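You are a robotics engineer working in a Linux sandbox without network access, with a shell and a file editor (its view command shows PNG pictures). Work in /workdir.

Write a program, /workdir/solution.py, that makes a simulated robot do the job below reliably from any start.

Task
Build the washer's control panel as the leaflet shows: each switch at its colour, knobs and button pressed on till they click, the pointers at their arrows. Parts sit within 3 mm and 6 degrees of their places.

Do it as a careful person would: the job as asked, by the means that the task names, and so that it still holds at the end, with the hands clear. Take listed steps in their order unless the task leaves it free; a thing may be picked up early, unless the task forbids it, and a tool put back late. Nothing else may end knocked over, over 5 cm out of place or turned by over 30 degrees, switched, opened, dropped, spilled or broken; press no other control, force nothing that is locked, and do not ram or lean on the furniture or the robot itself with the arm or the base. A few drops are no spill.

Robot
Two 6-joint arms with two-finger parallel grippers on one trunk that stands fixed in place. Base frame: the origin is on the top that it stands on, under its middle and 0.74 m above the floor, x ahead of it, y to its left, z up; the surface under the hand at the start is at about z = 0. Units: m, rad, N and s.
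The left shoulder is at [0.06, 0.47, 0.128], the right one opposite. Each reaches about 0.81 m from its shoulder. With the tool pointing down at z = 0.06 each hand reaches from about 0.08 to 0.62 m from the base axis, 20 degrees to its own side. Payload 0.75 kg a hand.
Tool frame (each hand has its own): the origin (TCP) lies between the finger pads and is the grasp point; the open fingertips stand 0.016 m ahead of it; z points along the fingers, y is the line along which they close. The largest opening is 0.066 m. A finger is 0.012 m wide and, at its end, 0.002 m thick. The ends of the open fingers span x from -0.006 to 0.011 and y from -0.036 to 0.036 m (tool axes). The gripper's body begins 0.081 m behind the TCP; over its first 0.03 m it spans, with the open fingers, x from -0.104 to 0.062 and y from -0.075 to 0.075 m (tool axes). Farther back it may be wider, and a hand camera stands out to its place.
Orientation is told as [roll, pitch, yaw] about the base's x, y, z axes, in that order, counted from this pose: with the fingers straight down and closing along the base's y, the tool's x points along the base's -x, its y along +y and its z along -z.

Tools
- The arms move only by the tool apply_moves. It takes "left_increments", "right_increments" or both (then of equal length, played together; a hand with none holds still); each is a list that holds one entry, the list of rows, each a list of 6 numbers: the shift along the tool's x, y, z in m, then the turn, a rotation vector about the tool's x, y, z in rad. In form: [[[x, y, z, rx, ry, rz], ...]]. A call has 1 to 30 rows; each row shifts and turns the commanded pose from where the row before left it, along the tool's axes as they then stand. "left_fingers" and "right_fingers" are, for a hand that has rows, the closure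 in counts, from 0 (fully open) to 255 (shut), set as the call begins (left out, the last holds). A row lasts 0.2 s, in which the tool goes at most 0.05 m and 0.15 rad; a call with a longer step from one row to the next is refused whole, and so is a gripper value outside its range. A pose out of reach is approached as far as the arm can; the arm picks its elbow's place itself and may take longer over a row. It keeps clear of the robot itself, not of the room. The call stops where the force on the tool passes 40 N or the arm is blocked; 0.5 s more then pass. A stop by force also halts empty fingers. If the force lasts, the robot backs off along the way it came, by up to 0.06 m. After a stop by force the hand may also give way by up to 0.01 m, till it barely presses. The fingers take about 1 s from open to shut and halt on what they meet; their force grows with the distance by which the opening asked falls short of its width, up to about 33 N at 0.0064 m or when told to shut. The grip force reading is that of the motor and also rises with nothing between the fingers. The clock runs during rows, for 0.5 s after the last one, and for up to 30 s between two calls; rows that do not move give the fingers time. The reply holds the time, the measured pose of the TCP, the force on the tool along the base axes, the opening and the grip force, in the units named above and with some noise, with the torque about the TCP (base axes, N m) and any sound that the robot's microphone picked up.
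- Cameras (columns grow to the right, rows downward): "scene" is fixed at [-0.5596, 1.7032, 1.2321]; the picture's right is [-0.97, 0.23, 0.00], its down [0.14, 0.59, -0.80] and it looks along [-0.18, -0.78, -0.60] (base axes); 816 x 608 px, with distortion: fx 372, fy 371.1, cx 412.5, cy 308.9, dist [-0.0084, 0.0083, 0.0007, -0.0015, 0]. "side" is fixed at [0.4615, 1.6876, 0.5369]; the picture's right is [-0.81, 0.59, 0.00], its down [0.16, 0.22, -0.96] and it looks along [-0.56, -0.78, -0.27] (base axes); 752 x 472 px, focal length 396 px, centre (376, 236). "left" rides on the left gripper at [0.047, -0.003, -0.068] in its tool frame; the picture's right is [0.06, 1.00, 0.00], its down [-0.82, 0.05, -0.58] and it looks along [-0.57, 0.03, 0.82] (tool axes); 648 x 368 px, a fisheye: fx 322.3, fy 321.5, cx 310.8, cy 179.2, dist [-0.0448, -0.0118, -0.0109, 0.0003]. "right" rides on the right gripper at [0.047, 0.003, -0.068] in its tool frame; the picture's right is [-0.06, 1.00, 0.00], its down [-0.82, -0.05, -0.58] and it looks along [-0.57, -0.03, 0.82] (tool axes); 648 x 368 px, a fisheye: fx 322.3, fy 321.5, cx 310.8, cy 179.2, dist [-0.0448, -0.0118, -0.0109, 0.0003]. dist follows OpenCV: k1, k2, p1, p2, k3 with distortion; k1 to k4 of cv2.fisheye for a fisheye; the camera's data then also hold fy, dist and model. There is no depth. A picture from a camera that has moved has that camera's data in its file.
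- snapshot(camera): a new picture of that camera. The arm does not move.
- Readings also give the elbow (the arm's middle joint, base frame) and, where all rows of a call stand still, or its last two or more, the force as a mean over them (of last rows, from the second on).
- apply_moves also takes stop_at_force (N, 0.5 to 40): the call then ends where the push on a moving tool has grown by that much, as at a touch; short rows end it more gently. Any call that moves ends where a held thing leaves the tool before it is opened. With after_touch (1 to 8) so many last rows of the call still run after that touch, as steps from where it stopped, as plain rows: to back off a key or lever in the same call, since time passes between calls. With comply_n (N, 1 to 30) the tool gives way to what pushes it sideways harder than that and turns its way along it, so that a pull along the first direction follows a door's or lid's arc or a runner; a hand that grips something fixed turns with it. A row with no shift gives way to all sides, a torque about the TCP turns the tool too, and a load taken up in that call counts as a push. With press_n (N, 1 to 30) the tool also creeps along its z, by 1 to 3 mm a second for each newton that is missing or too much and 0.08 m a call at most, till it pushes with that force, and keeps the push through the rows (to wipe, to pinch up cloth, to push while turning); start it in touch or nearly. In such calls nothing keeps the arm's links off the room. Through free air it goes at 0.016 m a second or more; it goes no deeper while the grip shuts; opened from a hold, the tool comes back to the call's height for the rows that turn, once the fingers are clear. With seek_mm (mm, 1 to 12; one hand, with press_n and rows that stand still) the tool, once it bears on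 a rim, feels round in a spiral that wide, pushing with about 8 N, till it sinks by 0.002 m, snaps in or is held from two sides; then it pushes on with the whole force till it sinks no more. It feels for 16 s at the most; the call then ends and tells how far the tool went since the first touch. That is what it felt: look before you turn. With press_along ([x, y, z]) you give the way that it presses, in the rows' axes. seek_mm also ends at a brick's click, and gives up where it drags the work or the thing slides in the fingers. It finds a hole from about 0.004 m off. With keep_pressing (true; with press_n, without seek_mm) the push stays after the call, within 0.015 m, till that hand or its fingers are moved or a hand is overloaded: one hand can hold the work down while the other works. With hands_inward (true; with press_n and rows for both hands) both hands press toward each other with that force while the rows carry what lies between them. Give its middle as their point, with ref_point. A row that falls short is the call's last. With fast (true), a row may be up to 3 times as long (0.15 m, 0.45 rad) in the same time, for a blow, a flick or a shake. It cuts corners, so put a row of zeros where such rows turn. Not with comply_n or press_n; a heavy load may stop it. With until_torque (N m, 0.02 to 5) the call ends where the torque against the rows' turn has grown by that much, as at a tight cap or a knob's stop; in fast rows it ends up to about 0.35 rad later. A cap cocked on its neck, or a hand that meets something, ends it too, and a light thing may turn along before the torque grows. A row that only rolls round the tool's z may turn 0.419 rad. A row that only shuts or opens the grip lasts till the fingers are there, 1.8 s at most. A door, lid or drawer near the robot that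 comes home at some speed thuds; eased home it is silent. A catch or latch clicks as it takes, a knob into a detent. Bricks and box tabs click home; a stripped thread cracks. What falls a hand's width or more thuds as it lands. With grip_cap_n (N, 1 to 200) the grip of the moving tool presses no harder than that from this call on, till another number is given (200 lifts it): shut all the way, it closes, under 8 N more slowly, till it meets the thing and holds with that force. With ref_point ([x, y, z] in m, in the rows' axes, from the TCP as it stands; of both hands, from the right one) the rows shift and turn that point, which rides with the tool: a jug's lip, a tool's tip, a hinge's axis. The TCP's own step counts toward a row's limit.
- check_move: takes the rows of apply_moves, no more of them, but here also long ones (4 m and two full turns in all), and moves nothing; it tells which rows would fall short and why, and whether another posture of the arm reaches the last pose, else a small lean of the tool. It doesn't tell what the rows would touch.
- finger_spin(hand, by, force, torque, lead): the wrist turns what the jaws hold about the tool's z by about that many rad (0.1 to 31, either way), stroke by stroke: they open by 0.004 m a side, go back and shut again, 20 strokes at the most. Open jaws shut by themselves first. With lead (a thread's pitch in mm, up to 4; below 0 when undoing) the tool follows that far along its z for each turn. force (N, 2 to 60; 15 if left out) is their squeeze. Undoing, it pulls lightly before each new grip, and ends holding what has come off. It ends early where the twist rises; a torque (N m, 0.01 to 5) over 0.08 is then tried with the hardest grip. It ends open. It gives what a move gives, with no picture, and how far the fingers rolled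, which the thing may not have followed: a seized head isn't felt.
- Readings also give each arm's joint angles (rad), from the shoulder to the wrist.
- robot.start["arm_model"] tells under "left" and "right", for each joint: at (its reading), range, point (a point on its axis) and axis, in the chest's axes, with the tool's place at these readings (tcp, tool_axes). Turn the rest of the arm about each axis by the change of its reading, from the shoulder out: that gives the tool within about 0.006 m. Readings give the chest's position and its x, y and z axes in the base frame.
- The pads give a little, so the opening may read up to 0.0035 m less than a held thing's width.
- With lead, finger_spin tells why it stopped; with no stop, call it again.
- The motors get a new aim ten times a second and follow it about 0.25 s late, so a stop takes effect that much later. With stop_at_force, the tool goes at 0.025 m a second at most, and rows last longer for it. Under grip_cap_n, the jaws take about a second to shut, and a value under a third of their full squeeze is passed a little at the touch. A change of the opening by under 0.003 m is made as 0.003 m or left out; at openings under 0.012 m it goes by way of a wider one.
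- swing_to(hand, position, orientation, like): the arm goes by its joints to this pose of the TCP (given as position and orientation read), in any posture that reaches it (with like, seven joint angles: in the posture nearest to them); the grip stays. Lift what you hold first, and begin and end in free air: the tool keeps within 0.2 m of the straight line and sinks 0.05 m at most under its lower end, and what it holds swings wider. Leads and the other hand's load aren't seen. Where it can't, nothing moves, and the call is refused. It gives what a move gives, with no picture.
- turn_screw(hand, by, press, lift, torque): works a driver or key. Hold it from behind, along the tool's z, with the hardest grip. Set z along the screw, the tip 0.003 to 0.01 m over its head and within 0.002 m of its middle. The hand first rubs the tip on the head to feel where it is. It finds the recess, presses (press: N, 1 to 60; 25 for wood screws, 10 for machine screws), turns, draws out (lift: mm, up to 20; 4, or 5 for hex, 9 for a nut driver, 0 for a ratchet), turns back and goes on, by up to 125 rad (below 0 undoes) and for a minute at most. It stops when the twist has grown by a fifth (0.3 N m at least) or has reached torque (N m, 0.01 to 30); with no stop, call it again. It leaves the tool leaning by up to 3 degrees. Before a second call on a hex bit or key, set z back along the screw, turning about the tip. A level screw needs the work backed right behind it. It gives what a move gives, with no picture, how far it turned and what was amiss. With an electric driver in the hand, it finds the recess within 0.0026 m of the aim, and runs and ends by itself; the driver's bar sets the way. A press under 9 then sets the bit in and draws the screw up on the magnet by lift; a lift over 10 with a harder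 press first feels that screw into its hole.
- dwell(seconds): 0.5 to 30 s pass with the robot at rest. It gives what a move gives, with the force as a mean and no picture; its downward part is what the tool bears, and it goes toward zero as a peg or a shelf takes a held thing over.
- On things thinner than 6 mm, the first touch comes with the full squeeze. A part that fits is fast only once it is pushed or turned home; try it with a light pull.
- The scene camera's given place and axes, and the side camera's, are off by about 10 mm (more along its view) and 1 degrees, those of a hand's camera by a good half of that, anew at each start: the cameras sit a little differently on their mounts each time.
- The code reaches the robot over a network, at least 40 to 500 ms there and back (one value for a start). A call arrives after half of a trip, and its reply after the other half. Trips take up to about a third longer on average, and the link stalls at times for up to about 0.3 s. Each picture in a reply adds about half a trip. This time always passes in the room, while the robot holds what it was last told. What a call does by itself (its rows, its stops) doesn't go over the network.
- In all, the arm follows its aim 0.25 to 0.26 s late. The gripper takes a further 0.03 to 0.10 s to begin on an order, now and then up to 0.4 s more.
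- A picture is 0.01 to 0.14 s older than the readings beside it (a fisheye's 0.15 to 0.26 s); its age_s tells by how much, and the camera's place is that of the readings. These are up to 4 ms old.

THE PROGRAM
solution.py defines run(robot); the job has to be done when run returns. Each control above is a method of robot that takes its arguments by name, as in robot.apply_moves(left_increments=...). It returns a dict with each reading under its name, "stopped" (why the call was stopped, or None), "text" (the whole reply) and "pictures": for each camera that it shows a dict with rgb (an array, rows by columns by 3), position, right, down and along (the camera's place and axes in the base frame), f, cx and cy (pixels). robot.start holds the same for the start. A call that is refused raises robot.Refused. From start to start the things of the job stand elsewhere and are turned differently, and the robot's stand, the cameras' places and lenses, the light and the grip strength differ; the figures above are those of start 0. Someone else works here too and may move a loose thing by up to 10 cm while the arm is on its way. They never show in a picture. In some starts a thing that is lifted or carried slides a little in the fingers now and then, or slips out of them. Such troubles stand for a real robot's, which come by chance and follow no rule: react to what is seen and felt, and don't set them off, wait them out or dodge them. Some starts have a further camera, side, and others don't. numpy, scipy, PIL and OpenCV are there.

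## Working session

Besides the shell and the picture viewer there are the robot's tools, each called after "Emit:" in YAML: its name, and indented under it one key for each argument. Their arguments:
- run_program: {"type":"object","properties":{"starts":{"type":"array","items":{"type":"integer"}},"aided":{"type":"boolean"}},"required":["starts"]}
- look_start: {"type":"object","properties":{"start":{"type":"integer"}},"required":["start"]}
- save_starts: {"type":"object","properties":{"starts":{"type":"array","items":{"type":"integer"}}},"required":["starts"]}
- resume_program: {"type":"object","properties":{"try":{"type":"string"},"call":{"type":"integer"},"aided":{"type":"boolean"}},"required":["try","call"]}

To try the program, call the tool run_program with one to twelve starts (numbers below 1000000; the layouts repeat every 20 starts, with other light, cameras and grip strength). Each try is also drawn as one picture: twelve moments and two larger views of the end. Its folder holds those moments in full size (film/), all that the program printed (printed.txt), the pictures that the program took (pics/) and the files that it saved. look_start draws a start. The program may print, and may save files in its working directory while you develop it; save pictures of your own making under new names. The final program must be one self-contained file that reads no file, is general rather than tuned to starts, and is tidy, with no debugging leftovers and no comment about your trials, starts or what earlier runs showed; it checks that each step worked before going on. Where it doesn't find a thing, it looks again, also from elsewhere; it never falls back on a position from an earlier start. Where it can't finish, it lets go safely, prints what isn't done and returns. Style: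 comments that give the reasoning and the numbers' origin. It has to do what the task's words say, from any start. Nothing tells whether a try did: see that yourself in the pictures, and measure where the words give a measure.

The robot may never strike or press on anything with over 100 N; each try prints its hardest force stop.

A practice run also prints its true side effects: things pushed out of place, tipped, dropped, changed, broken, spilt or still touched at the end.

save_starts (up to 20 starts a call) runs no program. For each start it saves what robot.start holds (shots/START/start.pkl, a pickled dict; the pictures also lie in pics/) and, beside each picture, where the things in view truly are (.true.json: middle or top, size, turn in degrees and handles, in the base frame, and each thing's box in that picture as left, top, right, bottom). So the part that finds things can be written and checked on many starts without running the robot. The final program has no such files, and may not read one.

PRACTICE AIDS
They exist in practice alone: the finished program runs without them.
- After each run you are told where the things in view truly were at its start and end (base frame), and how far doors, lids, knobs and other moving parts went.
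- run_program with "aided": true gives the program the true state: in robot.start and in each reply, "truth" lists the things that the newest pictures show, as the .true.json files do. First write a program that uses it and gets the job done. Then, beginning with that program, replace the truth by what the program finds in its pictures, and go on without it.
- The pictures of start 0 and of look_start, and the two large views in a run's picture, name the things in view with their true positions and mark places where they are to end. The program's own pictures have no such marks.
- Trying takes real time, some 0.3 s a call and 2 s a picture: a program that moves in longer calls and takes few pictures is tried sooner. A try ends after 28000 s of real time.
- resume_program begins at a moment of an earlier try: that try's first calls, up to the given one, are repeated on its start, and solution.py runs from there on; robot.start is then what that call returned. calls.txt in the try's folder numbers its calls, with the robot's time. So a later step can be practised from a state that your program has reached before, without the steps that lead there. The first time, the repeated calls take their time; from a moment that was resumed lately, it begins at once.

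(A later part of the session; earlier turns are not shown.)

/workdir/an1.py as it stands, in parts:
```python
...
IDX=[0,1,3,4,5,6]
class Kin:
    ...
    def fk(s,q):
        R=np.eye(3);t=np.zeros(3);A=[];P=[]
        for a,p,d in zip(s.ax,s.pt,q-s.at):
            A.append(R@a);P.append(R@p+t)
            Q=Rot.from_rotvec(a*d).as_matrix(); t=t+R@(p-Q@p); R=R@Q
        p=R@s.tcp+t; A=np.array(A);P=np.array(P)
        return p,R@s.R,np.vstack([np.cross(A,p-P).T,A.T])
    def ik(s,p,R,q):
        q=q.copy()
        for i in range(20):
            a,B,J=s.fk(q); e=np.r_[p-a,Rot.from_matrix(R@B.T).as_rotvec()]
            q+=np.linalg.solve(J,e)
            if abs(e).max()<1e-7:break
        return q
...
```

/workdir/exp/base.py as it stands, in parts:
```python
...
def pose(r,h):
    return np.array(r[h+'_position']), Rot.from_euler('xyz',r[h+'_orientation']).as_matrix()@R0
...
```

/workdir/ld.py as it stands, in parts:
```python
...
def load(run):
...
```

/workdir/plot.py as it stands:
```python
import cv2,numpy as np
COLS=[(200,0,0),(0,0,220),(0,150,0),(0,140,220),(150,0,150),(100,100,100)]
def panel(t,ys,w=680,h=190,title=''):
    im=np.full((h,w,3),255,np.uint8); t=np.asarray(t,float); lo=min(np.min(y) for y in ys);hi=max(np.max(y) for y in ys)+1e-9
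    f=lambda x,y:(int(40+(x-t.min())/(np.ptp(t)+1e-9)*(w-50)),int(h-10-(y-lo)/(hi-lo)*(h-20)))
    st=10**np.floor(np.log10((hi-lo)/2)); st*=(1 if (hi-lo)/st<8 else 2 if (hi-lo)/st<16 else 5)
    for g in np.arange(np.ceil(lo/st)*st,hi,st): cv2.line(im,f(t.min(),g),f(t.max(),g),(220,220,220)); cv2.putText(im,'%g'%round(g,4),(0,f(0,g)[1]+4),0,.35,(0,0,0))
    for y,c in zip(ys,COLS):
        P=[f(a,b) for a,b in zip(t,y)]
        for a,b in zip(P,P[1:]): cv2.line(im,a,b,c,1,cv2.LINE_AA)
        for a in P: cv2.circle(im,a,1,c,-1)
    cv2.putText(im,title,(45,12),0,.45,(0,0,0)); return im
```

```bash
cd /workdir && cat exp/base.py an1.py ch3.py bundle.py mont.py ld.py ch1.py
```

```text
import numpy as np, pickle, time, cv2
from scipy.spatial.transform import Rotation as Rot
R0=np.diag([-1.,1,-1])
def pose(r,h):
    return np.array(r[h+'_position']), Rot.from_euler('xyz',r[h+'_orientation']).as_matrix()@R0
def ori(rpy): return Rot.from_euler('xyz',np.radians(rpy)).as_matrix()@R0
class Bot:
    def __init__(s,robot):
        s.robot=robot; s.r=robot.start; s.log=[]
        s.cmd={h:pose(s.r,h) for h in('left','right')}
        s.rec('start',{},robot.start)
    def rec(s,name,kw,r,tag=''):
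        d={k:v for k,v in r.items() if k!='pictures'}
        d['pictures']={c:{**{k:v for k,v in p.items() if k!='rgb'},'png':cv2.imencode('.png',np.ascontiguousarray(p['rgb']))[1].tobytes()} for c,p in r.get('pictures',{}).items()}
        s.log.append(dict(name=name,kw=kw,r=d,cmd=dict(s.cmd),tag=tag))
    def go(s,h,p,R,still=2,step=0.03,tag='',**kw):
        if np.shape(R)==(3,): R=ori(R)
        p0,Ra=s.cmd[h]; p=np.array(p,float)
        rv=Rot.from_matrix(Ra.T@R).as_rotvec()
        n=int(max(1,np.ceil(np.linalg.norm(p-p0)/step),np.ceil(np.linalg.norm(rv)/0.12)))
        rows=[];Rc=Ra
        for i in range(n):
            rows.append(list(Rc.T@(p-p0)/n)+list(rv/n)); Rc=Rc@Rot.from_rotvec(rv/n).as_matrix()
        rows+= [[0]*6]*still
        for i in range(0,len(rows),30):
            s.r=s.robot.apply_moves(**{h+'_increments':[[[float(x) for x in r] for r in rows[i:i+30]]]},**kw)
        s.cmd[h]=(p,R); s.rec('move',dict(h=h,**kw),s.r,tag)
        if s.r['stopped']: print('stopped',s.r['stopped'])
    def snap(s,c,tag=''):
        r=s.robot.snapshot(camera=c); s.rec('snap',dict(c=c),r,tag); return r
    def save(s): pickle.dump(s.log,open('log.pkl','wb'))
def thing(r,name): return [t for t in r['truth']['things'] if t['name']==name][0] if isinstance(r['truth'],dict) else [t for t in r['truth'] if t['name']==name][0]
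import sys; sys.path.insert(0,'exp')
from base import *
np.set_printoptions(precision=3,suppress=True,linewidth=170)
IDX=[0,1,3,4,5,6]
class Kin:
    def __init__(s,m,chest):
        s.at=np.array(m['at'])[IDX]; s.pt=np.array(m['point'])[IDX]+chest; s.ax=np.array(m['axis'])[IDX]; s.ax/=np.linalg.norm(s.ax,axis=1)[:,None]
        s.tcp=np.array(m['tcp'])+chest; s.R=Rot.from_matrix(np.array(m['tool_axes']).T).as_matrix()
    def fk(s,q):
        R=np.eye(3);t=np.zeros(3);A=[];P=[]
        for a,p,d in zip(s.ax,s.pt,q-s.at):
            A.append(R@a);P.append(R@p+t)
            Q=Rot.from_rotvec(a*d).as_matrix(); t=t+R@(p-Q@p); R=R@Q
        p=R@s.tcp+t; A=np.array(A);P=np.array(P)
        return p,R@s.R,np.vstack([np.cross(A,p-P).T,A.T])
    def ik(s,p,R,q):
        q=q.copy()
        for i in range(20):
            a,B,J=s.fk(q); e=np.r_[p-a,Rot.from_matrix(R@B.T).as_rotvec()]
            q+=np.linalg.solve(J,e)
            if abs(e).max()<1e-7:break
        return q
if __name__=='__main__':
  for st in (0,4,9):
    L=pickle.load(open(f'runs/003_start{st}/log.pkl','rb'))
    K=Kin(L[0]['r']['arm_model']['left'],np.array([0,0,0.128]))
    E=[];T=[];err=[]
    for l in L[2:]:
        if l['name'] not in('move','dwell'): continue
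        r=l['r'];q=np.array(r['left_joint angles'])[IDX]; p,R=pose(r,'left'); a,B,J=K.fk(q)
        err.append(np.r_[(a-p)*1e3,np.degrees(Rot.from_matrix(R@B.T).as_rotvec())])
        qm=K.ik(p,R,q); qc=K.ik(*l['cmd']['left'],q)
        tau=J.T@np.r_[r['left_mean force'],r['left_torque']]
        E.append(qc-qm);T.append(tau)
        if st==0 and (l['tag'].startswith('ax0') or l['tag'].startswith('ax2') or l['name']=='dwell' or l['tag']=='view'): print('%-8s'%l['tag'],((p-l['cmd']['left'][0])*1e3).round(1),'q',(qm*1e3).round(0),'e',((qc-qm)*1e3).round(1),'tau',tau.round(2))
    E=np.array(E);T=np.array(T);print('fk err',np.mean(err,0),np.std(err,0))
    for j in range(6):
        k=np.polyfit(E[:,j],T[:,j],1);print(j,k,np.std(T[:,j]-np.polyval(k,E[:,j])).round(3),np.percentile(E[:,j],[2,98])*1e3)
from bundle import *
COL=['blue','red','black','yellow','green']
v1=dict(x0=-100.3,x1=-47.7,x2=8.5,x3=63.6,x4=108.5,hw=14.4,hwg=10.3,y0=-40.1,y1=-22.2,z0=4,wy=39.5,wx=127,wz=30.7,ph=17.5,phg=13.5,pf=-16,pb=16,pz=12.3,hy=45.7,hy0=-45.7,px=132.5,pr=2.5,pt=39)
def chassis(v):
    s=Shape(); xs=[v['x%d'%i] for i in range(5)]
    for c,x in zip(COL,xs):
        h=v['hwg'] if c=='green' else v['hw']
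        s.mark([(x-h,v['y0']),(x+h,v['y0']),(x+h,v['y1']),(x-h,v['y1'])],v['z0'],c,count=12)
        h=v['phg'] if c=='green' else v['ph']
        def ln(a,b,o,n): s.edge([*a,v['pz']],[*b,v['pz']],Z+.01*o,-Z+.01*o,'white',count=n)
        for sg in(-1,1):
            ln((x+sg*h,v['pf']),(x+sg*h,v['pb']),sg*X,16); ln((x+sg*h,v['pb']),(x+sg*8,v['pb']),Y,4)
        ln((x-h,v['pf']),(x+h,v['pf']),-Y,16)
        s.block((x-h,v['pf'],v['z0']),(x+h,v['pb'],v['pz']))
    for sg in(-1,1):
        y=v['hy'] if sg>0 else v['hy0']; s.edge((-124,y,v['z0']),(124,y,v['z0']),Z,sg*Y,'grey',count=80)
        s.box((min(sg*v['wx'],sg*138),-v['wy'],v['z0']),(max(sg*v['wx'],sg*138),v['wy'],v['wz']),'grey',foot=False,count=16)
        s.barrel((sg*v['px'],0),(v['pr'],v['pr']),(v['wz']+1,v['pt']),'any',4)
    return s.done()
if __name__=='__main__':
    data,_=pickle.load(open('ch2.pkl','rb'))
    for d in data:
        T=d['T'].copy(); T[:3,3]*=0.992; d['T']=T@frame(np.array([-8.5,0,0])*MM)
    sub=[d for i,d in enumerate(data) if d['im'].tag or i%8==0]
    free=[k for k in v1 if k not in('z0','pt')]
    v=bundle(sub,chassis,v1,free,reaches=(4,3,2,2))
    sh=chassis(v)
    for d in data: f=Fit(d['im'],sh,d['T'],d['T'],weights(15,5),(3,2,2)); d['T']=f.pose; d['m']=f.match; d['I']=f.information
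    pickle.dump((data,v),open('ch3.pkl','wb'))
    for st in(0,4,9):
        for d in data:
            if d['st']!=st: continue
            im=d['im']; true=d['t']@inverse(d['T'])@im.cam_tool; read=im.tool
            e=np.r_[(true[:3,3]-read[:3,3])/MM,Rotation.from_matrix(true[:3,:3]@read[:3,:3].T).as_rotvec()/DEG]
            if st==4 or (im.tag=='view'): print(st,'%-7s'%im.tag,'%.2f'%d['m'],read[:3,3]/MM,e,np.array(im.p['r']['left_joint angles']))
from lib import *
def bundle(data,make,v,free,reaches=(4,3,2),prior=weights(30,10),key=lambda d:None,verbose=True):
    """Gauss-Newton over shape parameters and the poses, with Schur complement."""
    v=dict(v)
    for reach in reaches:
        shapes={}
        for d in data:
            k=key(d)
            if k not in shapes:
                a=() if k is None else (k,)
                sh=make(v,*a); shapes[k]=(sh,[make({**v,n:v[n]+0.001},*a).points-sh.points for n in free])
        obs=[]
        for d in data:
            sh,dP=shapes[key(d)]
            o=Outline(d['im'],sh,d['T'],d.get('screens',())); off,tr=o.search(reach); J=o.jacobian(d['T'])
            G=np.stack([((o.project(d['T'],o.points+q[o.index])-o.pixels)*o.normal).sum(1)/0.001 for q in dP],1)
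            obs.append((J,G,off,tr))
        dv=np.zeros(len(free)); dx=[np.zeros(6)]*len(data)
        for sc in (1,0.5,0.35,0.3,0.3):
            H=np.eye(len(free))/9.; g=np.zeros(len(free)); keep=[]; rs=[]
            for (J,G,off,tr),x,d in zip(obs,dx,data):
                r=off-J@x-G@dv; w=tr/(1+(r/(sc*reach))**2)**2; rs.append(r[(tr>0.3)&(abs(r)<1)])
                W=d.get('W',prior); away=twist_between(d['T'],d['prior']) if 'prior' in d else np.zeros(6)
                A=np.linalg.inv(J.T*w@J+W); B=J.T*w@G; b=J.T@(w*off)+W@away
                H+=G.T*w@G-B.T@A@B; g+=G.T@(w*off)-B.T@A@b; keep.append((A,B,b))
            dv=np.linalg.solve(H,g); dx=[A@(b-B@dv) for A,B,b in keep]
        for n,x in zip(free,dv): v[n]+=x
        for d,x in zip(data,dx): d['T']=nudged(d['T'],x)
    if verbose: print('rms',np.concatenate(rs).std().round(3),' '.join('%s=%.2f(%.2f)'%(n,v[n],s) for n,s in zip(free,np.sqrt(np.diag(np.linalg.inv(H))))))
    return v
import cv2,sys,numpy as np
def mont(files,out,cols=2,s=1.0,rot=True):
    ims=[]
    for f in files:
        im=cv2.imread(f) if isinstance(f,str) else f
        if rot: im=im[::-1,::-1]
        im=cv2.resize(im,None,fx=s,fy=s,interpolation=cv2.INTER_CUBIC)
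        if isinstance(f,str): cv2.putText(im,f.split('/')[-1][:-4],(3,14),0,0.5,(0,255,255),1)
        ims.append(im)
    while len(ims)%cols: ims.append(np.zeros_like(ims[0]))
    cv2.imwrite(out,np.vstack([np.hstack(ims[i:i+cols]) for i in range(0,len(ims),cols)]))
if __name__=='__main__':
    mont(sys.argv[4:],sys.argv[1],int(sys.argv[2]),float(sys.argv[3]))
import pickle,cv2,numpy as np
def load(run):
    L=pickle.load(open(f'runs/{run}/log.pkl','rb'))
    out=[];last=None
    for l in L:
        r=l['r']
        if 'left_position' in r: last=r
        for c,p in r['pictures'].items():
            if l['name']=='start' and c in('scene','side'): continue
            p=dict(p); p['rgb']=cv2.imdecode(np.frombuffer(p['png'],np.uint8),1); p['cam']=c; p['tag']=l['tag']; p['r']=last; p['truth']=r.get('truth'); p['cmd']=l.get('cmd'); out.append(p)
    return out,L
from lib import *
COL=['blue','red','black','yellow','green']
names='x0 x1 x3 x4 hw hwg y0 y1 z0 wy0 wy1 wx wz py ph phg pd pz'.split()
v0=dict(x0=-104,x1=-54,x3=54,x4=99,hw=14,hwg=10,y0=-41,y1=-23,z0=4,wy0=-42,wy1=42,wx=128,wz=28,py=0,ph=17,phg=13,pd=16,pz=12,hy=46,hy0=-46,xa=-131,xb=-120,xc=120,xd=131)
def chassis(v,walls=True):
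    s=Shape(); xs=[v['x0'],v['x1'],0,v['x3'],v['x4']]
    for c,x in zip(COL,xs):
        h=v['hwg'] if c=='green' else v['hw']
        s.mark([(x-h,v['y0']),(x+h,v['y0']),(x+h,v['y1']),(x-h,v['y1'])],v['z0'],c,count=10)
    for sg in(-1,1):
        y=v['hy'] if sg>0 else v['hy0']; s.edge((-116,y,v['z0']),(116,y,v['z0']),Z,sg*Y,'grey',count=60)
        if walls: s.box((v['xa'] if sg<0 else v['xc'],v['wy0'],v['z0']),(v['xb'] if sg<0 else v['xd'],v['wy1'],v['wz']),'grey',foot=False,count=12)
    for c,x in zip(COL,xs):
        h=v['phg'] if c=='green' else v['ph']
        s.block((x-h,v['py']-v['pd'],v['z0']),(x+h,v['py']+v['pd'],v['pz']))
    return s.done()
def masks(im):
    s=im.smooth; R,G,B=s[...,0],s[...,1],s[...,2]; L=s.mean(2)+15
    return dict(red=(R-G)/L>0.55,green=((G-R)/L>0.3)&((G-B)/L>0.2),blue=((B-R)/L>0.5)&((B-G)/L>0.3),yellow=((G-B)/L>0.55)&((R-G)/L<0.55))
def coarse(im,v):
    xs=dict(zip(COL,[v['x0'],v['x1'],0,v['x3'],v['x4']])); pts=[]
    for c,m in masks(im).items():
        n,lab,st,cen=cv2.connectedComponentsWithStats(m.astype(np.uint8))
        for i in range(1,n):
            if st[i,4]<60: continue
            r=im.base_cam[:3,:3]@im.lens.rays(cen[i]); o=im.base_cam[:3,3]
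            if r[2]>-0.2: continue
            pts.append((c,o+r*(0.004-o[2])/r[2]))
    out=[]
    for c1,p1 in pts:
        for c2,p2 in pts:
            d=(xs[c2]-xs[c1])*MM
            if d>0 and abs(np.linalg.norm(p2-p1)/d-1)<0.25:
                yaw=np.arctan2(*(p2-p1)[1::-1]); T=upright((p1+p2)/2,yaw)@frame(-np.array([(xs[c1]+xs[c2])/2,-32,4])*MM); out.append(T)
    return out
if __name__=='__main__':
    data=[]
    sh=chassis(v0,False)
    for st in(0,4,9):
        I,L=loadimgs(f'003_start{st}'); t=truthT([t for t in L[0]['r']['truth'] if t['name']=='panel chassis'][0])
        for im in I[2:]:
            c=[inverse(im.base_cam)@T for T in coarse(im,v0) if np.linalg.norm(T[:3,3]-t[:3,3])<0.05]
            if not c: print('none',st,im.tag); continue
            f=max([Fit(im,sh,T,T,weights(15,5),(12,8,5,3,2,2)) for T in c[:4]],key=lambda f:f.size)
            data.append(dict(im=im,T=f.pose,st=st,m=f.match,t=t))
        print(st,np.array([d['m'] for d in data if d['st']==st]))
    pickle.dump(data,open('ch1.pkl','wb'))
    d=[d for d in data if d['st']==4 and d['im'].tag=='view']
    mont([draw(d[i]['im'],[(chassis(v0),d[i]['T'])],1.1) for i in(0,4,9,13)],'v/a.png',2,1,rot=False)
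```

View /workdir/start0/pics/000_scene.png

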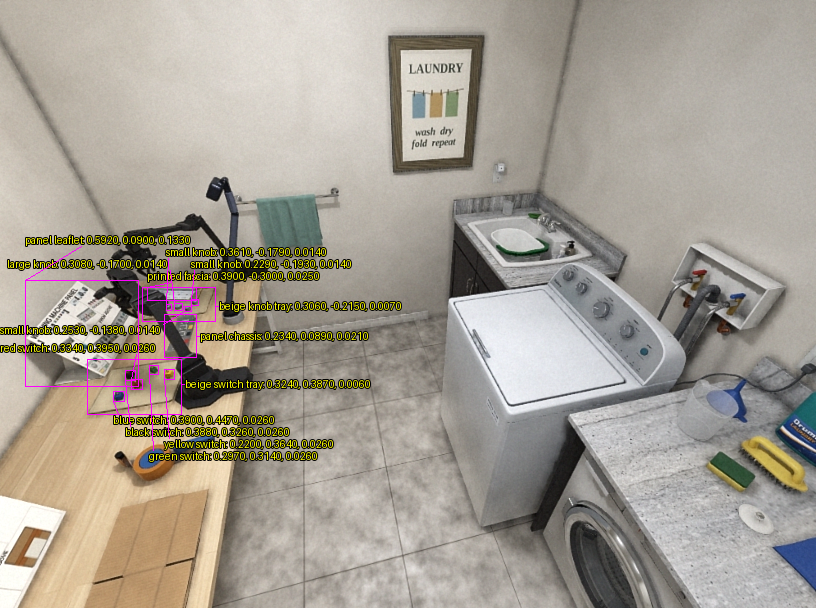

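```bash
cd /workdir && ls runs/002_start0/pics | tr '\n' ' '; python3 mont.py v/a.png 2 1.2 runs/002_start0/pics/033_left.png runs/002_start0/pics/036_left.png runs/002_start0/pics/038_right.png runs/002_start0/pics/041_right.png runs/002_start0/pics/043_right.png runs/002_start0/pics/046_right.png; cat summ.py; cat exp/e2.py
```

```text
000_left.json 000_left.png 000_right.json 000_right.png 000_scene.json 000_scene.png 000_side.json 000_side.png 002_right.json 002_right.png 004_left.json 004_left.png 007_left.json 007_left.png 009_left.json 009_left.png 011_left.json 011_left.png 014_left.json 014_left.png 016_left.json 016_left.png 019_left.json 019_left.png 021_left.json 021_left.png 023_left.json 023_left.png 026_left.json 026_left.png 028_left.json 028_left.png 031_left.json 031_left.png 033_left.json 033_left.png 036_left.json 036_left.png 038_right.json 038_right.png 041_right.json 041_right.png 043_right.json 043_right.png 046_right.json 046_right.png 047_side.json 047_side.png 048_scene.json 048_scene.png import json,glob,pickle
for s in range(20):
    th={}
    for f in glob.glob(f'shots/{s}/pics/*.true.json'):
        for t in json.load(open(f))['things']:
            th[(t['name'],tuple(t['centre']))]=t
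    d=pickle.load(open(f'shots/{s}/start.pkl','rb'))
    print('==',s,list(d['pictures']),d['left_position'],d['right_position'],d['chest position'], d['left_orientation'], d['right_orientation'])
    for k,t in sorted(th.items()):
        print('   %-20s'%t['name'],t['centre'],t['size'],t['yaw'],t['tilt'],t.get('handles',''))
def run(robot):
    b=Bot(robot); t0=time.time()
    print(type(robot.start['truth']))
    c=thing(robot.start,'panel chassis'); cx,cy,_=c['centre']
    b.go('right',[0.3,-0.28,0.2],[0,0,0])
    P=np.array([cx,cy,0.09]); yaw=-40
    b.go('left',P+[0,0,0.05],[0,0,yaw]); b.go('left',P,[0,0,yaw]); b.snap('left')
    for ax in range(3):
        for k,d in enumerate([2,4,6,8,10,12,14,16,14,12,10,8,6,4,2,0,-2,-4,-6,-8,-6,-4,-2,0]):
            b.go('left',P+np.eye(3)[ax]*d*1e-3,[0,0,yaw],tag=f'ax{ax} {d}')
            if k%4==3: b.snap('left')
    for i in range(3):
        b.r=robot.dwell(seconds=2); b.rec('dwell',{},b.r)
    for ya in (-150,-100,-50,0,50):
        for pit,z in ((0,0.075),(25,0.13),(-20,0.075)):
            b.go('left',[cx,cy,z],[0,pit,ya],tag='view'); b.snap('left','view')
    for f in (60,120,180,255,0):
        b.go('left',[cx,cy,0.1],[0,0,50],still=7,left_fingers=f); b.snap('left',f'fing{f}'); print(f,b.r['left_gripper_width'],b.r['left_gripper_force'])
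    b.save(); print('real',time.time()-t0)
```

View /workdir/v/a.png

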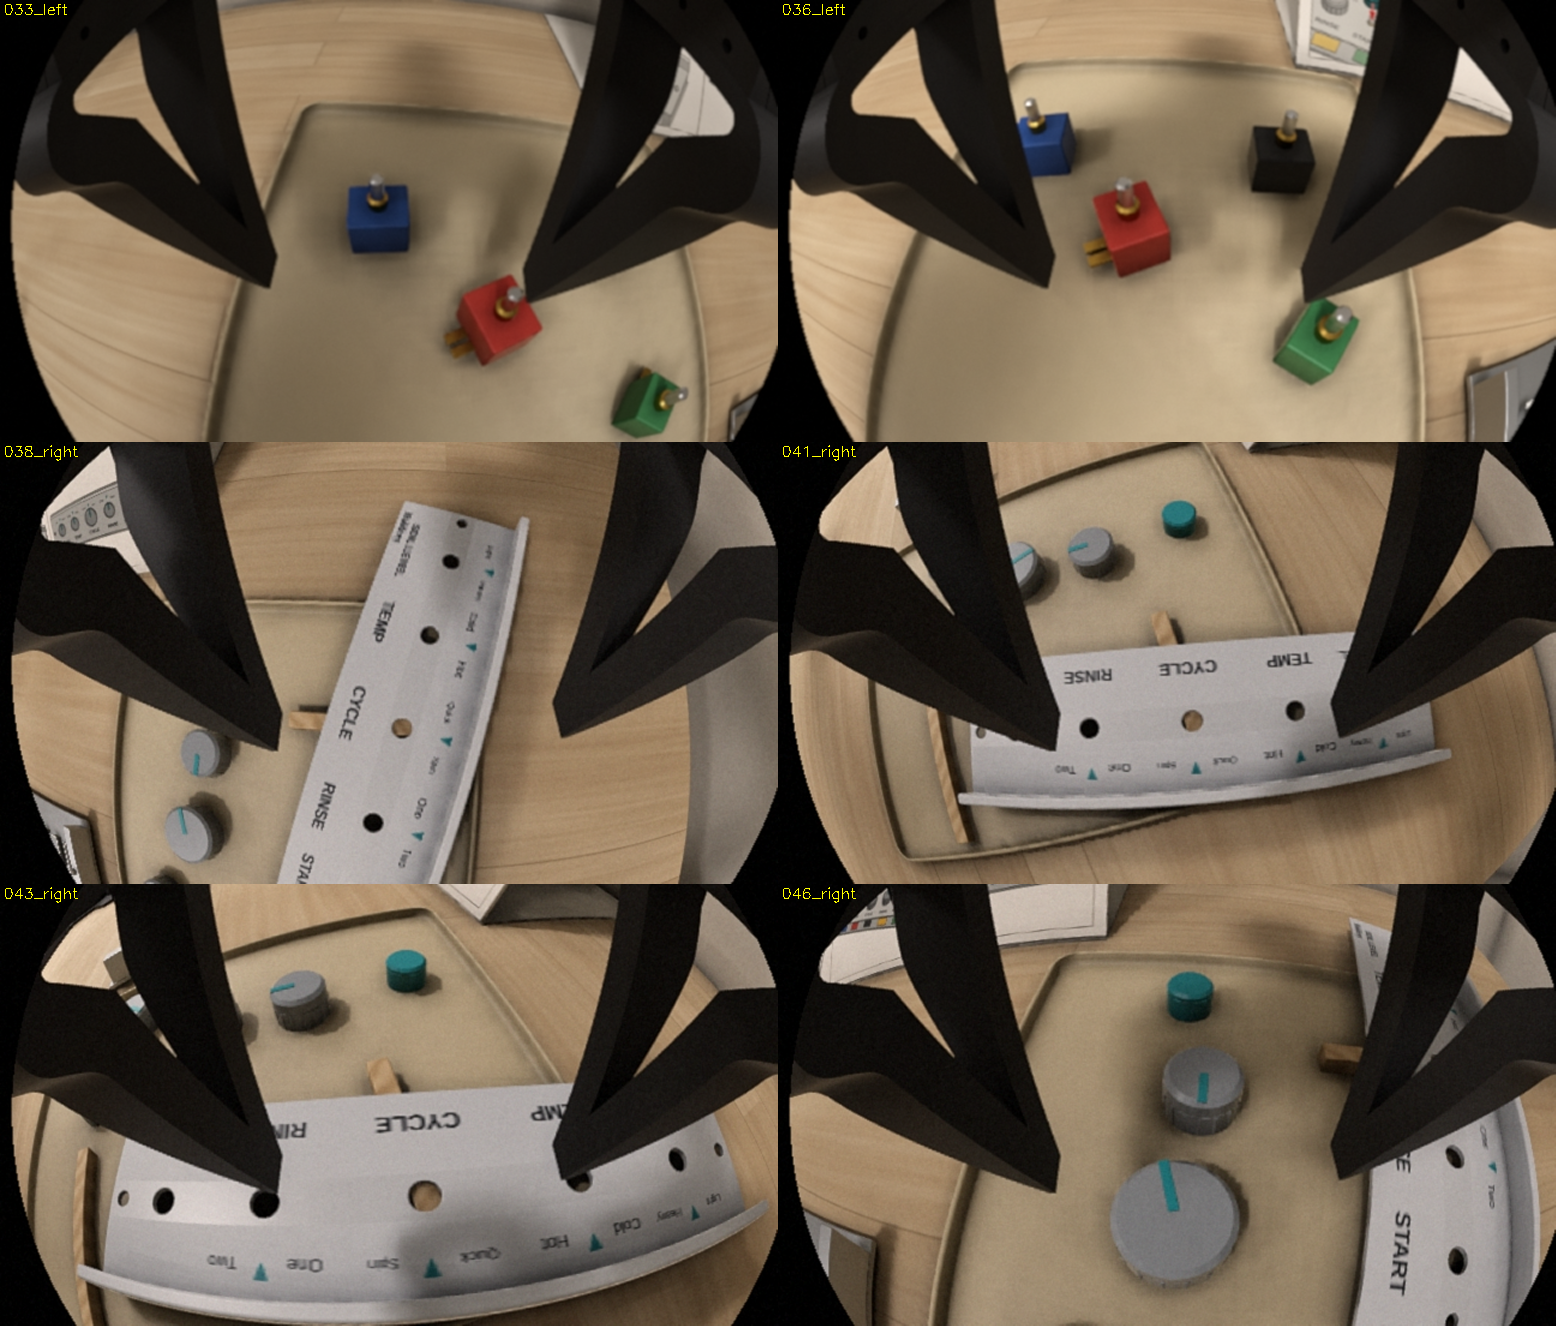

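```bash
cd /workdir && python3 -c "
import pickle
for s in (0,7):
    d=pickle.load(open(f'shots/{s}/start.pkl','rb'))
    print(d['arm_model']['left']); print({k:v for k,v in d.items() if k not in('pictures','arm_model','text')})
print(d['arm_model']['right'])
print({k:v for k,v in d['pictures']['left'].items() if k!='rgb'})
"; cat an2.py | head -60; cat runs/003_start4/calls.txt | head -8
```

```text
{'at': [0.89762, 0.25325, 0.0, 1.27322, 0.00017, 1.62734, 0.8964], 'range': [[-3.05433, 3.05433], [-1.81514, 1.22173], [0.0, 0.0], [0.03491, 3.10669], [-3.05433, 3.05433], [-1.8326, 2.19911], [-3.05433, 3.05433]], 'point': [[0.06, 0.47, -0.048], [0.06, 0.47, 0.0], [0.06, 0.47, 0.0], [0.1428, 0.3662, 0.2756], [0.2673, 0.2099, 0.2844], [0.3296, 0.1318, 0.2889], [0.3288, 0.1328, 0.1841]], 'axis': [[0.0, 0.0, -1.0], [0.7819, 0.6234, 0.0], [0.0, 0.0, 0.0], [0.7819, 0.6234, 0.0], [-0.6228, 0.7811, -0.0443], [0.7819, 0.6234, -0.0002], [0.0078, -0.0095, 0.9999]], 'slides': [False, False, False, False, False, False, False], 'tcp': [0.3281, 0.1337, 0.0891], 'tool_axes': [[-1.0, 0.0004, 0.007], [0.0005, 1.0, 0.0094], [-0.007, 0.0095, -0.9999]]}
{'stopped': None, 'time_s': 0.0, 'left_position': [0.3281, 0.1339, 0.2172], 'left_orientation': [0.009, 0.007, 0.0], 'left_wrist_force': [0.2, 1.0, 0.2], 'left_torque': [0.02, -0.01, 0.02], 'left_gripper_width': 0.066, 'left_gripper_force': 0.1, 'left_joint angles': [0.897, 0.253, 0.0, 1.274, 0.0, 1.627, 0.897], 'left_elbow': [0.143, 0.366, 0.404], 'right_position': [0.332, -0.1228, 0.2613], 'right_orientation': [-0.009, 0.007, 0.002], 'right_wrist_force': [0.1, 0.2, 0.0], 'right_torque': [0.01, 0.03, 0.02], 'right_gripper_width': 0.066, 'right_gripper_force': 0.0, 'right_joint angles': [0.906, 0.319, 0.0, 1.026, 0.0, 1.806, 0.902], 'right_elbow':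 [0.1529, -0.3511, 0.3939], 'chest position': [0.0001, -0.0001, 0.1281], 'chest axes': [[1.0, 0.0004, 0.0], [-0.0004, 1.0, 0.0], [0.0, 0.0, 1.0]]}
{'at': [0.93096, 0.42987, 0.0, 1.0074, 0.00105, 1.7181, 0.93148], 'range': [[-3.05433, 3.05433], [-1.81514, 1.22173], [0.0, 0.0], [0.03491, 3.10669], [-3.05433, 3.05433], [-1.8326, 2.19911], [-3.05433, 3.05433]], 'point': [[0.06, 0.47, -0.048], [0.06, 0.47, 0.0], [0.06, 0.47, 0.0], [0.167, 0.3263, 0.2479], [0.2853, 0.1672, 0.2745], [0.3445, 0.0877, 0.2878], [0.3435, 0.0888, 0.1831]], 'axis': [[0.0, 0.0, -1.0], [0.8022, 0.597, 0.0], [0.0, 0.0, 0.0], [0.8022, 0.597, 0.0], [-0.5917, 0.7951, -0.1331], [0.8023, 0.5969, -0.001], [0.0091, -0.0105, 0.9999]], 'slides': [False, False, False, False, False, False, False], 'tcp': [0.3427, 0.0898, 0.0881], 'tool_axes': [[-1.0, -0.0012, 0.0083], [-0.0011, 0.9999, 0.0105], [-0.0083, 0.0105, -0.9999]]}
{'stopped': None, 'time_s': 0.0, 'left_position': [0.3426, 0.0898, 0.216], 'left_orientation': [0.011, 0.008, 0.002], 'left_wrist_force': [0.0, -0.6, -0.5], 'left_torque': [0.04, -0.01, 0.02], 'left_gripper_width': 0.0659, 'left_gripper_force': 0.0, 'left_joint angles': [0.93, 0.429, 0.0, 1.007, 0.002, 1.717, 0.932], 'left_elbow': [0.1671, 0.3259, 0.3761], 'right_position': [0.3991, -0.2802, 0.2176], 'right_orientation': [-0.007, 0.009, 0.0], 'right_wrist_force': [-0.2, -0.3, 0.0], 'right_torque': [0.01, -0.02, -0.01], 'right_gripper_width': 0.0659, 'right_gripper_force': 0.1, 'right_joint angles': [0.511, 0.106, 0.0, 1.475, -0.002, 1.573, 0.511], 'right_elbow': [0.1389, -0.425, 0.4197], 'chest position': [-0.0, -0.0001, 0.128], 'chest axes': [[1.0, 0.0, 0.0], [0.0, 1.0, 0.0], [0.0, 0.0, 1.0]]}
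{'at': [0.51191, 0.10577, 0.0, 1.47428, -0.00227, 1.57324, 0.51121], 'range': [[-3.05433, 3.05433], [-1.81514, 1.22173], [0.0, 0.0], [0.03491, 3.10669], [-3.05433, 3.05433], [-1.8326, 2.19911], [-3.05433, 3.05433]], 'point': [[0.06, -0.47, -0.048], [0.06, -0.47, 0.0], [0.06, -0.47, 0.0], [0.1392, -0.4255, 0.2921], [0.3136, -0.3275, 0.2902], [0.4008, -0.2785, 0.2893], [0.3998, -0.2793, 0.1846]], 'axis': [[0.0, 0.0, 1.0], [-0.4899, 0.8718, 0.0], [0.0, 0.0, 0.0], [-0.4899, 0.8718, 0.0], [0.8718, 0.4899, -0.0093], [-0.4899, 0.8718, -0.0023], [-0.009, -0.0078, -0.9999]], 'slides': [False, False, False, False, False, False, False], 'tcp': [0.399, -0.2801, 0.0896], 'tool_axes': [[-1.0, 0.0, 0.0082], [-0.0001, 1.0, -0.0078], [-0.0082, -0.0078, -0.9999]]}
{'position': array([0.2971, 0.0848, 0.2852]), 'right': array([-0.0611,  0.9981,  0.0095]), 'down': array([0.8213, 0.0448, 0.5688]), 'along': array([ 0.5672,  0.0426, -0.8225]), 'f': 322.3, 'cx': 310.8, 'cy': 179.2, 'fy': 321.5, 'dist': array([-0.0448, -0.0118, -0.0109,  0.0003]), 'model': 'fisheye', 'age_s': 0.201}
from lib import *
from an1 import Kin,IDX
data,v=pickle.load(open('ch3.pkl','rb'))
np.set_printoptions(precision=2)
for st in(0,4,9):
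    P,L=load(f'003_start{st}'); K=Kin(L[0]['r']['arm_model']['left'],np.array([0,0,0.128]))
    D=[d for i,d in enumerate(data) if d['st']==st and (d['im'].tag in('view','fing60') or i%8==0) and d['m']>0.7]
    for d in D: d['q']=K.ik(d['im'].tool[:3,3],d['im'].tool[:3,:3],np.array(d['im'].p['r']['left_joint angles'])[IDX])
    def res(x,mode,raw=False):
        out=[]
        for d in D:
            q=d['q']+x[:6]*DEG
            if mode>=1: q=q+x[18:24]*DEG*(d['q']-D[0]['q'])
            if mode>=2:
                p,R,J=K.fk(d['q']); q=q+x[24:30]*DEG*(-J[2])/0.3
            p,R,J=K.fk(q); T=inverse(nudged(frame(p,R),x[6:12]*[MM,MM,MM,DEG,DEG,DEG])@inverse(d['im'].cam_tool))@nudged(d['t'],x[12:18]*[MM,MM,MM,DEG,DEG,DEG])
            e=tw(twist_between(d['T'],T)); out.append(e if raw else e/[.3,.3,.3,.1,.1,.1])
        if raw: return np.array(out)
        return np.r_[np.concatenate(out),x[:6]/4,x[6:12]/[1,1,1,.5,.5,.5],x[12:18]/[.5,.5,2,.05,.05,.5],x[18:]/2]
    for mode in(0,1,2):
        r=least_squares(res,np.zeros(30),args=(mode,)); x=r.x
        print(st,mode,'off',x[:6],'tool',x[6:12],'ch',x[12:18],'\n    scale',x[18:24],'sag',x[24:30],'res',res(x,mode,True).std(0))
1 2.3 s apply_moves
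2 4.7 s apply_moves
3 6.0 s apply_moves
4 6.1 s snapshot
5 7.3 s apply_moves
6 8.5 s apply_moves
7 9.7 s apply_moves
8 10.9 s apply_moves
```

```bash
cd /workdir && cat an5.py; cat > an6.py <<'E'
from an1 import *
np.set_printoptions(precision=1,suppress=True,linewidth=200)
for st in (0,4,9):
    L=pickle.load(open(f'runs/003_start{st}/log.pkl','rb'))
    K=Kin(L[0]['r']['arm_model']['left'],np.array([0,0,0.128]))
    E=[];T=[];Q=[];tags=[]
    for l in L[2:]:
        if l['name'] not in('move','dwell'): continue
        r=l['r'];q=np.array(r['left_joint angles'])[IDX]; p,R=pose(r,'left')
        qm=K.ik(p,R,q); qc=K.ik(*l['cmd']['left'],q); a,B,J=K.fk(qm)
        Jw=J[:3]+np.cross(J[3:].T,-0.2*B[:,2]).T
        tau=np.r_[-(Jw.T@np.array(r['left_mean force']))[:3],-(J[3:].T@np.array(r['left_torque']))[3:]]
        E.append(qc-qm);T.append(tau);Q.append(qm);tags.append(l['tag'])
    E=np.array(E);T=np.array(T);Q=np.array(Q)
    kp=np.array([80,125,220,30,100,8.])
    w=(E-T/kp)*1e3
    print(st,'std',w.std(0),'diff std',np.diff(w,axis=0).std(0),'mean',w.mean(0))
    if st==4:
        for i in list(range(0,26))+list(range(72,len(E))): print('%-7s'%tags[i],'dq',((Q[i]-Q[i-1])*1e3).clip(-99,99),'e',E[i]*1e3,'tau/kp',T[i]/kp*1e3)
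E
python3 an6.py
```

```text
from an1 import *
from plot import *
cols=[]
for st in (0,9):
    L=pickle.load(open(f'runs/003_start{st}/log.pkl','rb'))
    K=Kin(L[0]['r']['arm_model']['left'],np.array([0,0,0.128]))
    p0,Ra=pose(L[0]['r'],'left'); A=[];t=[];C=[];Er=[]
    for l in L[3:]:
        if l['name'] not in('move','dwell'): continue
        if l['tag']=='view': break
        r=l['r'];q=np.array(r['left_joint angles'])[IDX]; p,R=pose(r,'left'); a,B,J=K.fk(q)
        F=np.array(r['left_mean force']);M=np.array(r['left_torque'])
        Jw=J[:3]+np.cross(J[3:].T,-0.2*R[:,2]).T
        tau=-np.r_[(Jw.T@F)[:3],(J[3:].T@M)[3:]]
        c=l['cmd']['left']; e=np.linalg.solve(J,np.r_[c[0]-p,Rot.from_matrix(c[1]@R.T).as_rotvec()])
        d=tau/[80,125,220,30,100,1e9]-e*[1,1,1,1,1,0]
        A.append(np.r_[d,J[:3]@d]*1e3);t.append(r['time_s']);C.append(c[0]*1e3);Er.append((c[0]-p)*1e3)
    A=np.array(A);C=np.array(C);C-=C[0];Er=np.array(Er)
    cols.append(np.vstack([panel(t,C.T,title='cmd xyz'),panel(t,Er.T,title='cmd-meas xyz'),panel(t,A[:,:3].T,title='aim-cmd j0 j1 j2'),panel(t,A[:,3:5].T,title='aim-cmd j3 j4'),panel(t,A[:,6:].T,title='aim-cmd xyz')]))
cv2.imwrite('v/a.png',np.hstack(cols))
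0 std [1.5 2.9 2.9 1.6 2.2 4.4] diff std [1.6 2.8 3.1 2.2 2.6 4.7] mean [-1.6 -2.2  2.   6.4 -1.8 -5.2]
4 std [2.2 3.5 3.8 2.  2.4 5. ] diff std [2.5 3.2 3.3 2.4 2.8 6.2] mean [-0.6 -0.4  0.7 -0.  -1.5 -1.5]
        dq [ -1.3 -64.4 -82.6  -0.5  99.  -99. ] e [ -0.5  12.   -0.4   1.7  -0.5 -10.1] tau/kp [ 2.8 11.4  6.8  1.6 -3.4 -3.6]
        dq [  0.   50.   99.    1.7 -99.   -6.5] e [-0.6 18.7 -0.4  0.  -5.6 -3.7] tau/kp [-2.1 12.1  7.3  2.2 -3.4  0.1]
ax0 2   dq [-1.5  8.3 -2.2 -1.7  1.9 -2.8] e [-3.5 13.5 -2.5  1.7 -6.3 -5.4] tau/kp [-3.7 12.2  2.3  0.7 -3.1 -1.2]
ax0 4   dq [-4.7  2.   2.   0.4 -3.1 -4.9] e [-3.3 14.7 -8.9  1.4 -2.  -5. ] tau/kp [-3.8 12.3 -1.4  1.2 -2.6 -1.2]
ax0 6   dq [-3.2  3.3 -0.2  0.7 -1.2 -4.4] e [ -4.6  14.5 -13.2   0.7   0.5  -5. ] tau/kp [-4.3 12.4 -4.1  2.5 -2.5 -1.2]
ax0 8   dq [-2.6  2.9 -3.2  0.   0.3 -2.6] e [ -6.4  14.9 -14.4   0.7   1.4  -6.8] tau/kp [-4.2  9.9 -7.6  2.2  0.2 -5. ]
ax0 10  dq [-5.1  3.1 -6.1 -0.7  1.1 -3.8] e [ -5.7  15.  -12.8   1.3   1.6  -7.4] tau/kp [-4.5  9.6 -8.   0.   1.6 -1.3]
ax0 12  dq [-5.4  1.9 -2.2 -0.3 -0.6 -5.3] e [ -4.6  16.4 -15.2   1.6   3.5  -6.4] tau/kp [-4.9  8.  -9.1  1.   2.8 -3.8]
ax0 14  dq [-4.8  6.8 -8.4  0.   1.5 -4.8] e [ -4.2  12.9 -11.4   1.6   3.3  -6. ] tau/kp [-3.4  7.2 -9.4  1.4  3.  -6.3]
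ax0 16  dq [-3.1  3.2 -4.9  0.   1.6 -3.1] e [ -5.4  12.9 -11.2   1.6   3.   -7.2] tau/kp [-4.9  6.9 -9.5  2.6  3.4 -1.3]
ax0 14  dq [ 0.1  0.5 -1.1  0.   0.6  0.1] e [-1.2  9.1 -5.4  1.6  1.1 -3. ] tau/kp [ 0.4  7.2 -3.5  1.3  0.5  1.3]
ax0 12  dq [ 2.1 -0.   0.4 -0.  -0.4  1.1] e [ 1.1  5.8 -1.2  1.6  0.2  0.3] tau/kp [ 2.7  7.1 -1.5  1.2  0.1  6.3]
ax0 10  dq [ 1.6  0.2 -1.4 -0.   1.2  1.6] e [ 3.8  2.4  4.7  1.6 -2.3  3.1] tau/kp [1.1 2.5 0.1 2.4 2.  8.7]
ax0 8   dq [ 5.8 -0.5  1.4 -0.  -0.9  5.8] e [ 2.4 -0.4  7.8  1.6 -2.7  1.6] tau/kp [ 4.  -0.9  4.9  2.   0.5 11.3]
ax0 6   dq [4.6 0.7 1.6 1.  0.6 4.3] e [ 2.2 -4.2 10.7  0.7 -4.5  1.8] tau/kp [ 1.4 -1.5  6.1  1.5 -0.8  2.5]
ax0 4   dq [ 4.4  0.5  5.6 -0.1  0.3  4.4] e [ 2.3 -7.9  9.5  0.8 -6.   1.8] tau/kp [ 6.8 -1.2  7.5  0.6 -2.8  5. ]
ax0 2   dq [ 4.3 -0.5  4.8  1.  -1.4  3.8] e [  2.5 -10.5   9.1  -0.3  -5.9   2.5] tau/kp [ 4.3 -5.7  6.7  0.5 -3.1  3.7]
ax0 0   dq [ 3.8 -1.1  5.3  0.  -1.   3.8] e [  3.2 -12.5   8.2  -0.3  -6.1   3.2] tau/kp [ 3.2 -7.   7.7  1.1 -3.2  3.7]
ax0 -2  dq [ 4.6 -0.7  2.1  0.1 -1.4  4.6] e [  3.1 -14.9  10.4  -0.3  -5.9   3.1] tau/kp [  5.1 -10.7   7.    0.3  -2.4   3.7]
ax0 -4  dq [ 4.5  1.1  4.  -0.6 -0.7  6.8] e [  3.1 -19.2  10.7   0.3  -6.4   0.9] tau/kp [  3.2 -12.4   7.1   1.1  -3.6   7.5]
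ax0 -6  dq [ 4.8 -1.5  2.8  0.4 -0.4  4.6] e [  3.  -20.8  12.1  -0.2  -7.1   0.9] tau/kp [  5.  -13.9   6.6  -0.3  -3.1   3.8]
ax0 -8  dq [ 5.  -1.6  6.8 -0.9 -1.6  3.4] e [  2.6 -22.2   9.5   0.8  -6.6   2.2] tau/kp [  4.8 -15.6   7.7   0.9  -3.1   8.8]
ax0 -6  dq [-0.5 -0.5  0.3  0.   0.2  0.5] e [ -1.5 -18.6   5.    0.8  -5.6  -2.9] tau/kp [ -2.8 -12.8   2.7   0.8  -2.2   2.5]
ax0 -4  dq [-3.3 -0.4 -0.2  1.3 -1.9 -2.8] e [ -2.8 -15.2   1.   -0.5  -2.6  -4.7] tau/kp [ -4.6 -11.9  -2.6  -1.2  -1.2  -5. ]
ax0 -2  dq [-6.2 -0.5 -0.7 -0.1  1.3 -6.1] e [ -1.2 -11.5  -2.6  -0.4  -2.7  -3.1] tau/kp [ -3.1  -7.6  -2.1   0.3  -2.2 -10.1]
ax0 0   dq [-4.2 -1.1  0.8 -0.8 -1.6 -3.8] e [-1.5 -7.3 -7.7  0.3  0.1 -3.8] tau/kp [-6.  -5.4 -5.8  0.  -0.8 -2.5]
ax2 -2  dq [ 0.3  0.2  0.1 -1.1  3.2  0.8] e [-1.5  0.6 -4.2  0.7  5.5 -3.9] tau/kp [ 4.7 -4.1 -2.5  0.7  3.5  7.5]
ax2 0   dq [-0.7  1.3 -2.5  0.3  8.5 -0.9] e [-0.7 -3.4 -5.2  0.3  3.3 -3. ] tau/kp [ 1.7 -3.9 -8.7 -0.8  3.6  1.3]
        dq [ 1.  -0.8 -1.4 -0.7  0.4  1.3] e [-1.8 -2.6 -3.8  1.   2.9 -4.3] tau/kp [ 2.2 -3.1 -7.2  1.6  3.   1.2]
        dq [-0.6 -0.6 -0.7  1.7 -0.3 -1.4] e [-1.1 -2.  -3.1 -0.7  3.2 -2.9] tau/kp [ 0.9 -3.2 -5.9 -0.5  2.9  2.5]
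        dq [ 0.1  0.1 -1.6 -0.   1.5  0.1] e [-1.2 -2.1 -1.5 -0.7  1.7 -3. ] tau/kp [ 1.8 -3.3 -4.1 -0.3  2.6  0. ]
view    dq [ -0.5   9.4  18.8  -1.5 -42.9 -99. ] e [-0.1  9.8  5.6 -0.4 -3.4  0.1] tau/kp [-1.5 11.3  5.5  2.1 -2.4 -1.1]
view    dq [ 99.   -5.4 -81.3 -99.   99.   99. ] e [  4.5 -12.6  -6.9  -4.3  -0.7  11.6] tau/kp [  2.5 -19.   -8.8  -2.6   4.    0.7]
view    dq [-99.   51.2  58.6  99.  -99.  -99. ] e [-3.9  6.4 12.7  1.   0.7 -3.8] tau/kp [-5.   7.7  4.5  3.3  3.5  3.1]
view    dq [ 99.  -29.1  34.8 -99.  -75.9  99. ] e [-3.9 -6.5 -7.   3.3  2.7 -1.8] tau/kp [ 3.7 -8.8 -8.2 -1.2  2.2  2.5]
view    dq [ 99.  99. -99. -99.  99.  99.] e [  1.7  13.  -11.7  -2.4   3.5   1.3] tau/kp [ 3.9  8.6 -7.8 -3.4  3.5  8.8]
view    dq [-99. -99.  99.  99. -99. -99.] e [ -4.5 -21.3  18.5  12.  -16.3 -12.2] tau/kp [ -1.9 -16.    6.4   2.9  -3.1   6.5]
view    dq [ 99.   84.3 -99.  -99.   99.   99. ] e [ 1.6 13.  -5.2  1.1 -0.9  4.4] tau/kp [ 3.8  7.6 -8.4 -3.8  2.  -0.1]
view    dq [-17.9  99.  -99.   48.3  99.  -20.2] e [-6.8 10.3 -0.7  3.4 -2.6 -3. ] tau/kp [-2.2  8.1 -7.6  2.3  3.6 -5.3]
view    dq [ 43.9 -99.   99.  -99.  -99.   99. ] e [  7.4 -16.4   9.9 -11.1  -8.3  18.6] tau/kp [  4.6 -15.2   6.1  -2.   -3.9  -3. ]
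view    dq [-22.8  99.  -99.   90.3  99.   99. ] e [-1.8 12.9 -5.4 -1.4  0.  10.8] tau/kp [-2.6  7.1 -8.9  3.7  3.3 11.4]
view    dq [-99.  99. -99.  99.  99. -99.] e [-6.1 12.4 -5.6  5.7  2.5 -3.1] tau/kp [-2.6  9.8 -7.7  3.1  3.5 -0.3]
view    dq [ 99. -99.  99. -99. -99.  99.] e [ -1.3 -18.8  12.3  -0.7 -13.    5.6] tau/kp [  2.3 -14.9   7.   -1.4  -3.5   0.8]
view    dq [-99.   43.5 -99.   99.   99.   99. ] e [-2.4  7.5 -1.5  1.7 -1.2 12.5] tau/kp [-1.8  6.4 -8.9  2.5  3.1  6.3]
view    dq [-99.  -75.7   1.7  99.   89.7 -99. ] e [ -6.9 -18.6   1.1   5.6   5.3  -1.4] tau/kp [ -4.1 -19.7  -1.4   3.4   3.3   0. ]
view    dq [ 99.   99.  -90.5 -99.   83.8  99. ] e [ 1.6 12.7 -7.7  0.9  6.2  6.1] tau/kp [ 3.1  7.3 -9.  -2.3  3.8  2.3]
        dq [-99.  -99.   39.9  99.  -93.1 -99. ] e [ -5.7 -13.6   3.7   7.9  -3.1  -5.2] tau/kp [ -3.7 -15.1   7.3   3.5  -3.4  -2.4]
        dq [-3.7 -0.9  0.8  6.8  0.  -6.5] e [ -1.9 -12.7   2.8   1.1  -3.1   1.2] tau/kp [ -3.9 -14.6   3.4   3.5  -0.7   6.1]
        dq [-0.8 -1.2  1.6  2.1 -1.1 -1.7] e [ -1.1 -11.5   1.2  -0.9  -2.    2.9] tau/kp [  1.  -14.9   5.6  -3.   -3.    0.1]
        dq [ 0.4 -0.6 -1.1  0.   1.6  0.4] e [ -1.5 -11.    2.3  -1.   -3.6   2.5] tau/kp [ -1.  -12.3   2.3  -1.6  -2.5  -6.3]
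        dq [ 0.6 -1.4  0.8 -2.7 -0.7  1.7] e [-2.1 -9.6  1.5  1.8 -2.9  0.9] tau/kp [  1.2 -11.4   2.2  -1.2  -3.   -1.2]
9 std [2.  3.6 3.7 1.7 2.4 4.1] diff std [2.3 3.5 3.6 2.1 2.7 5.5] mean [-0.  -2.9  3.6 -0.1 -1.6  1.5]
```

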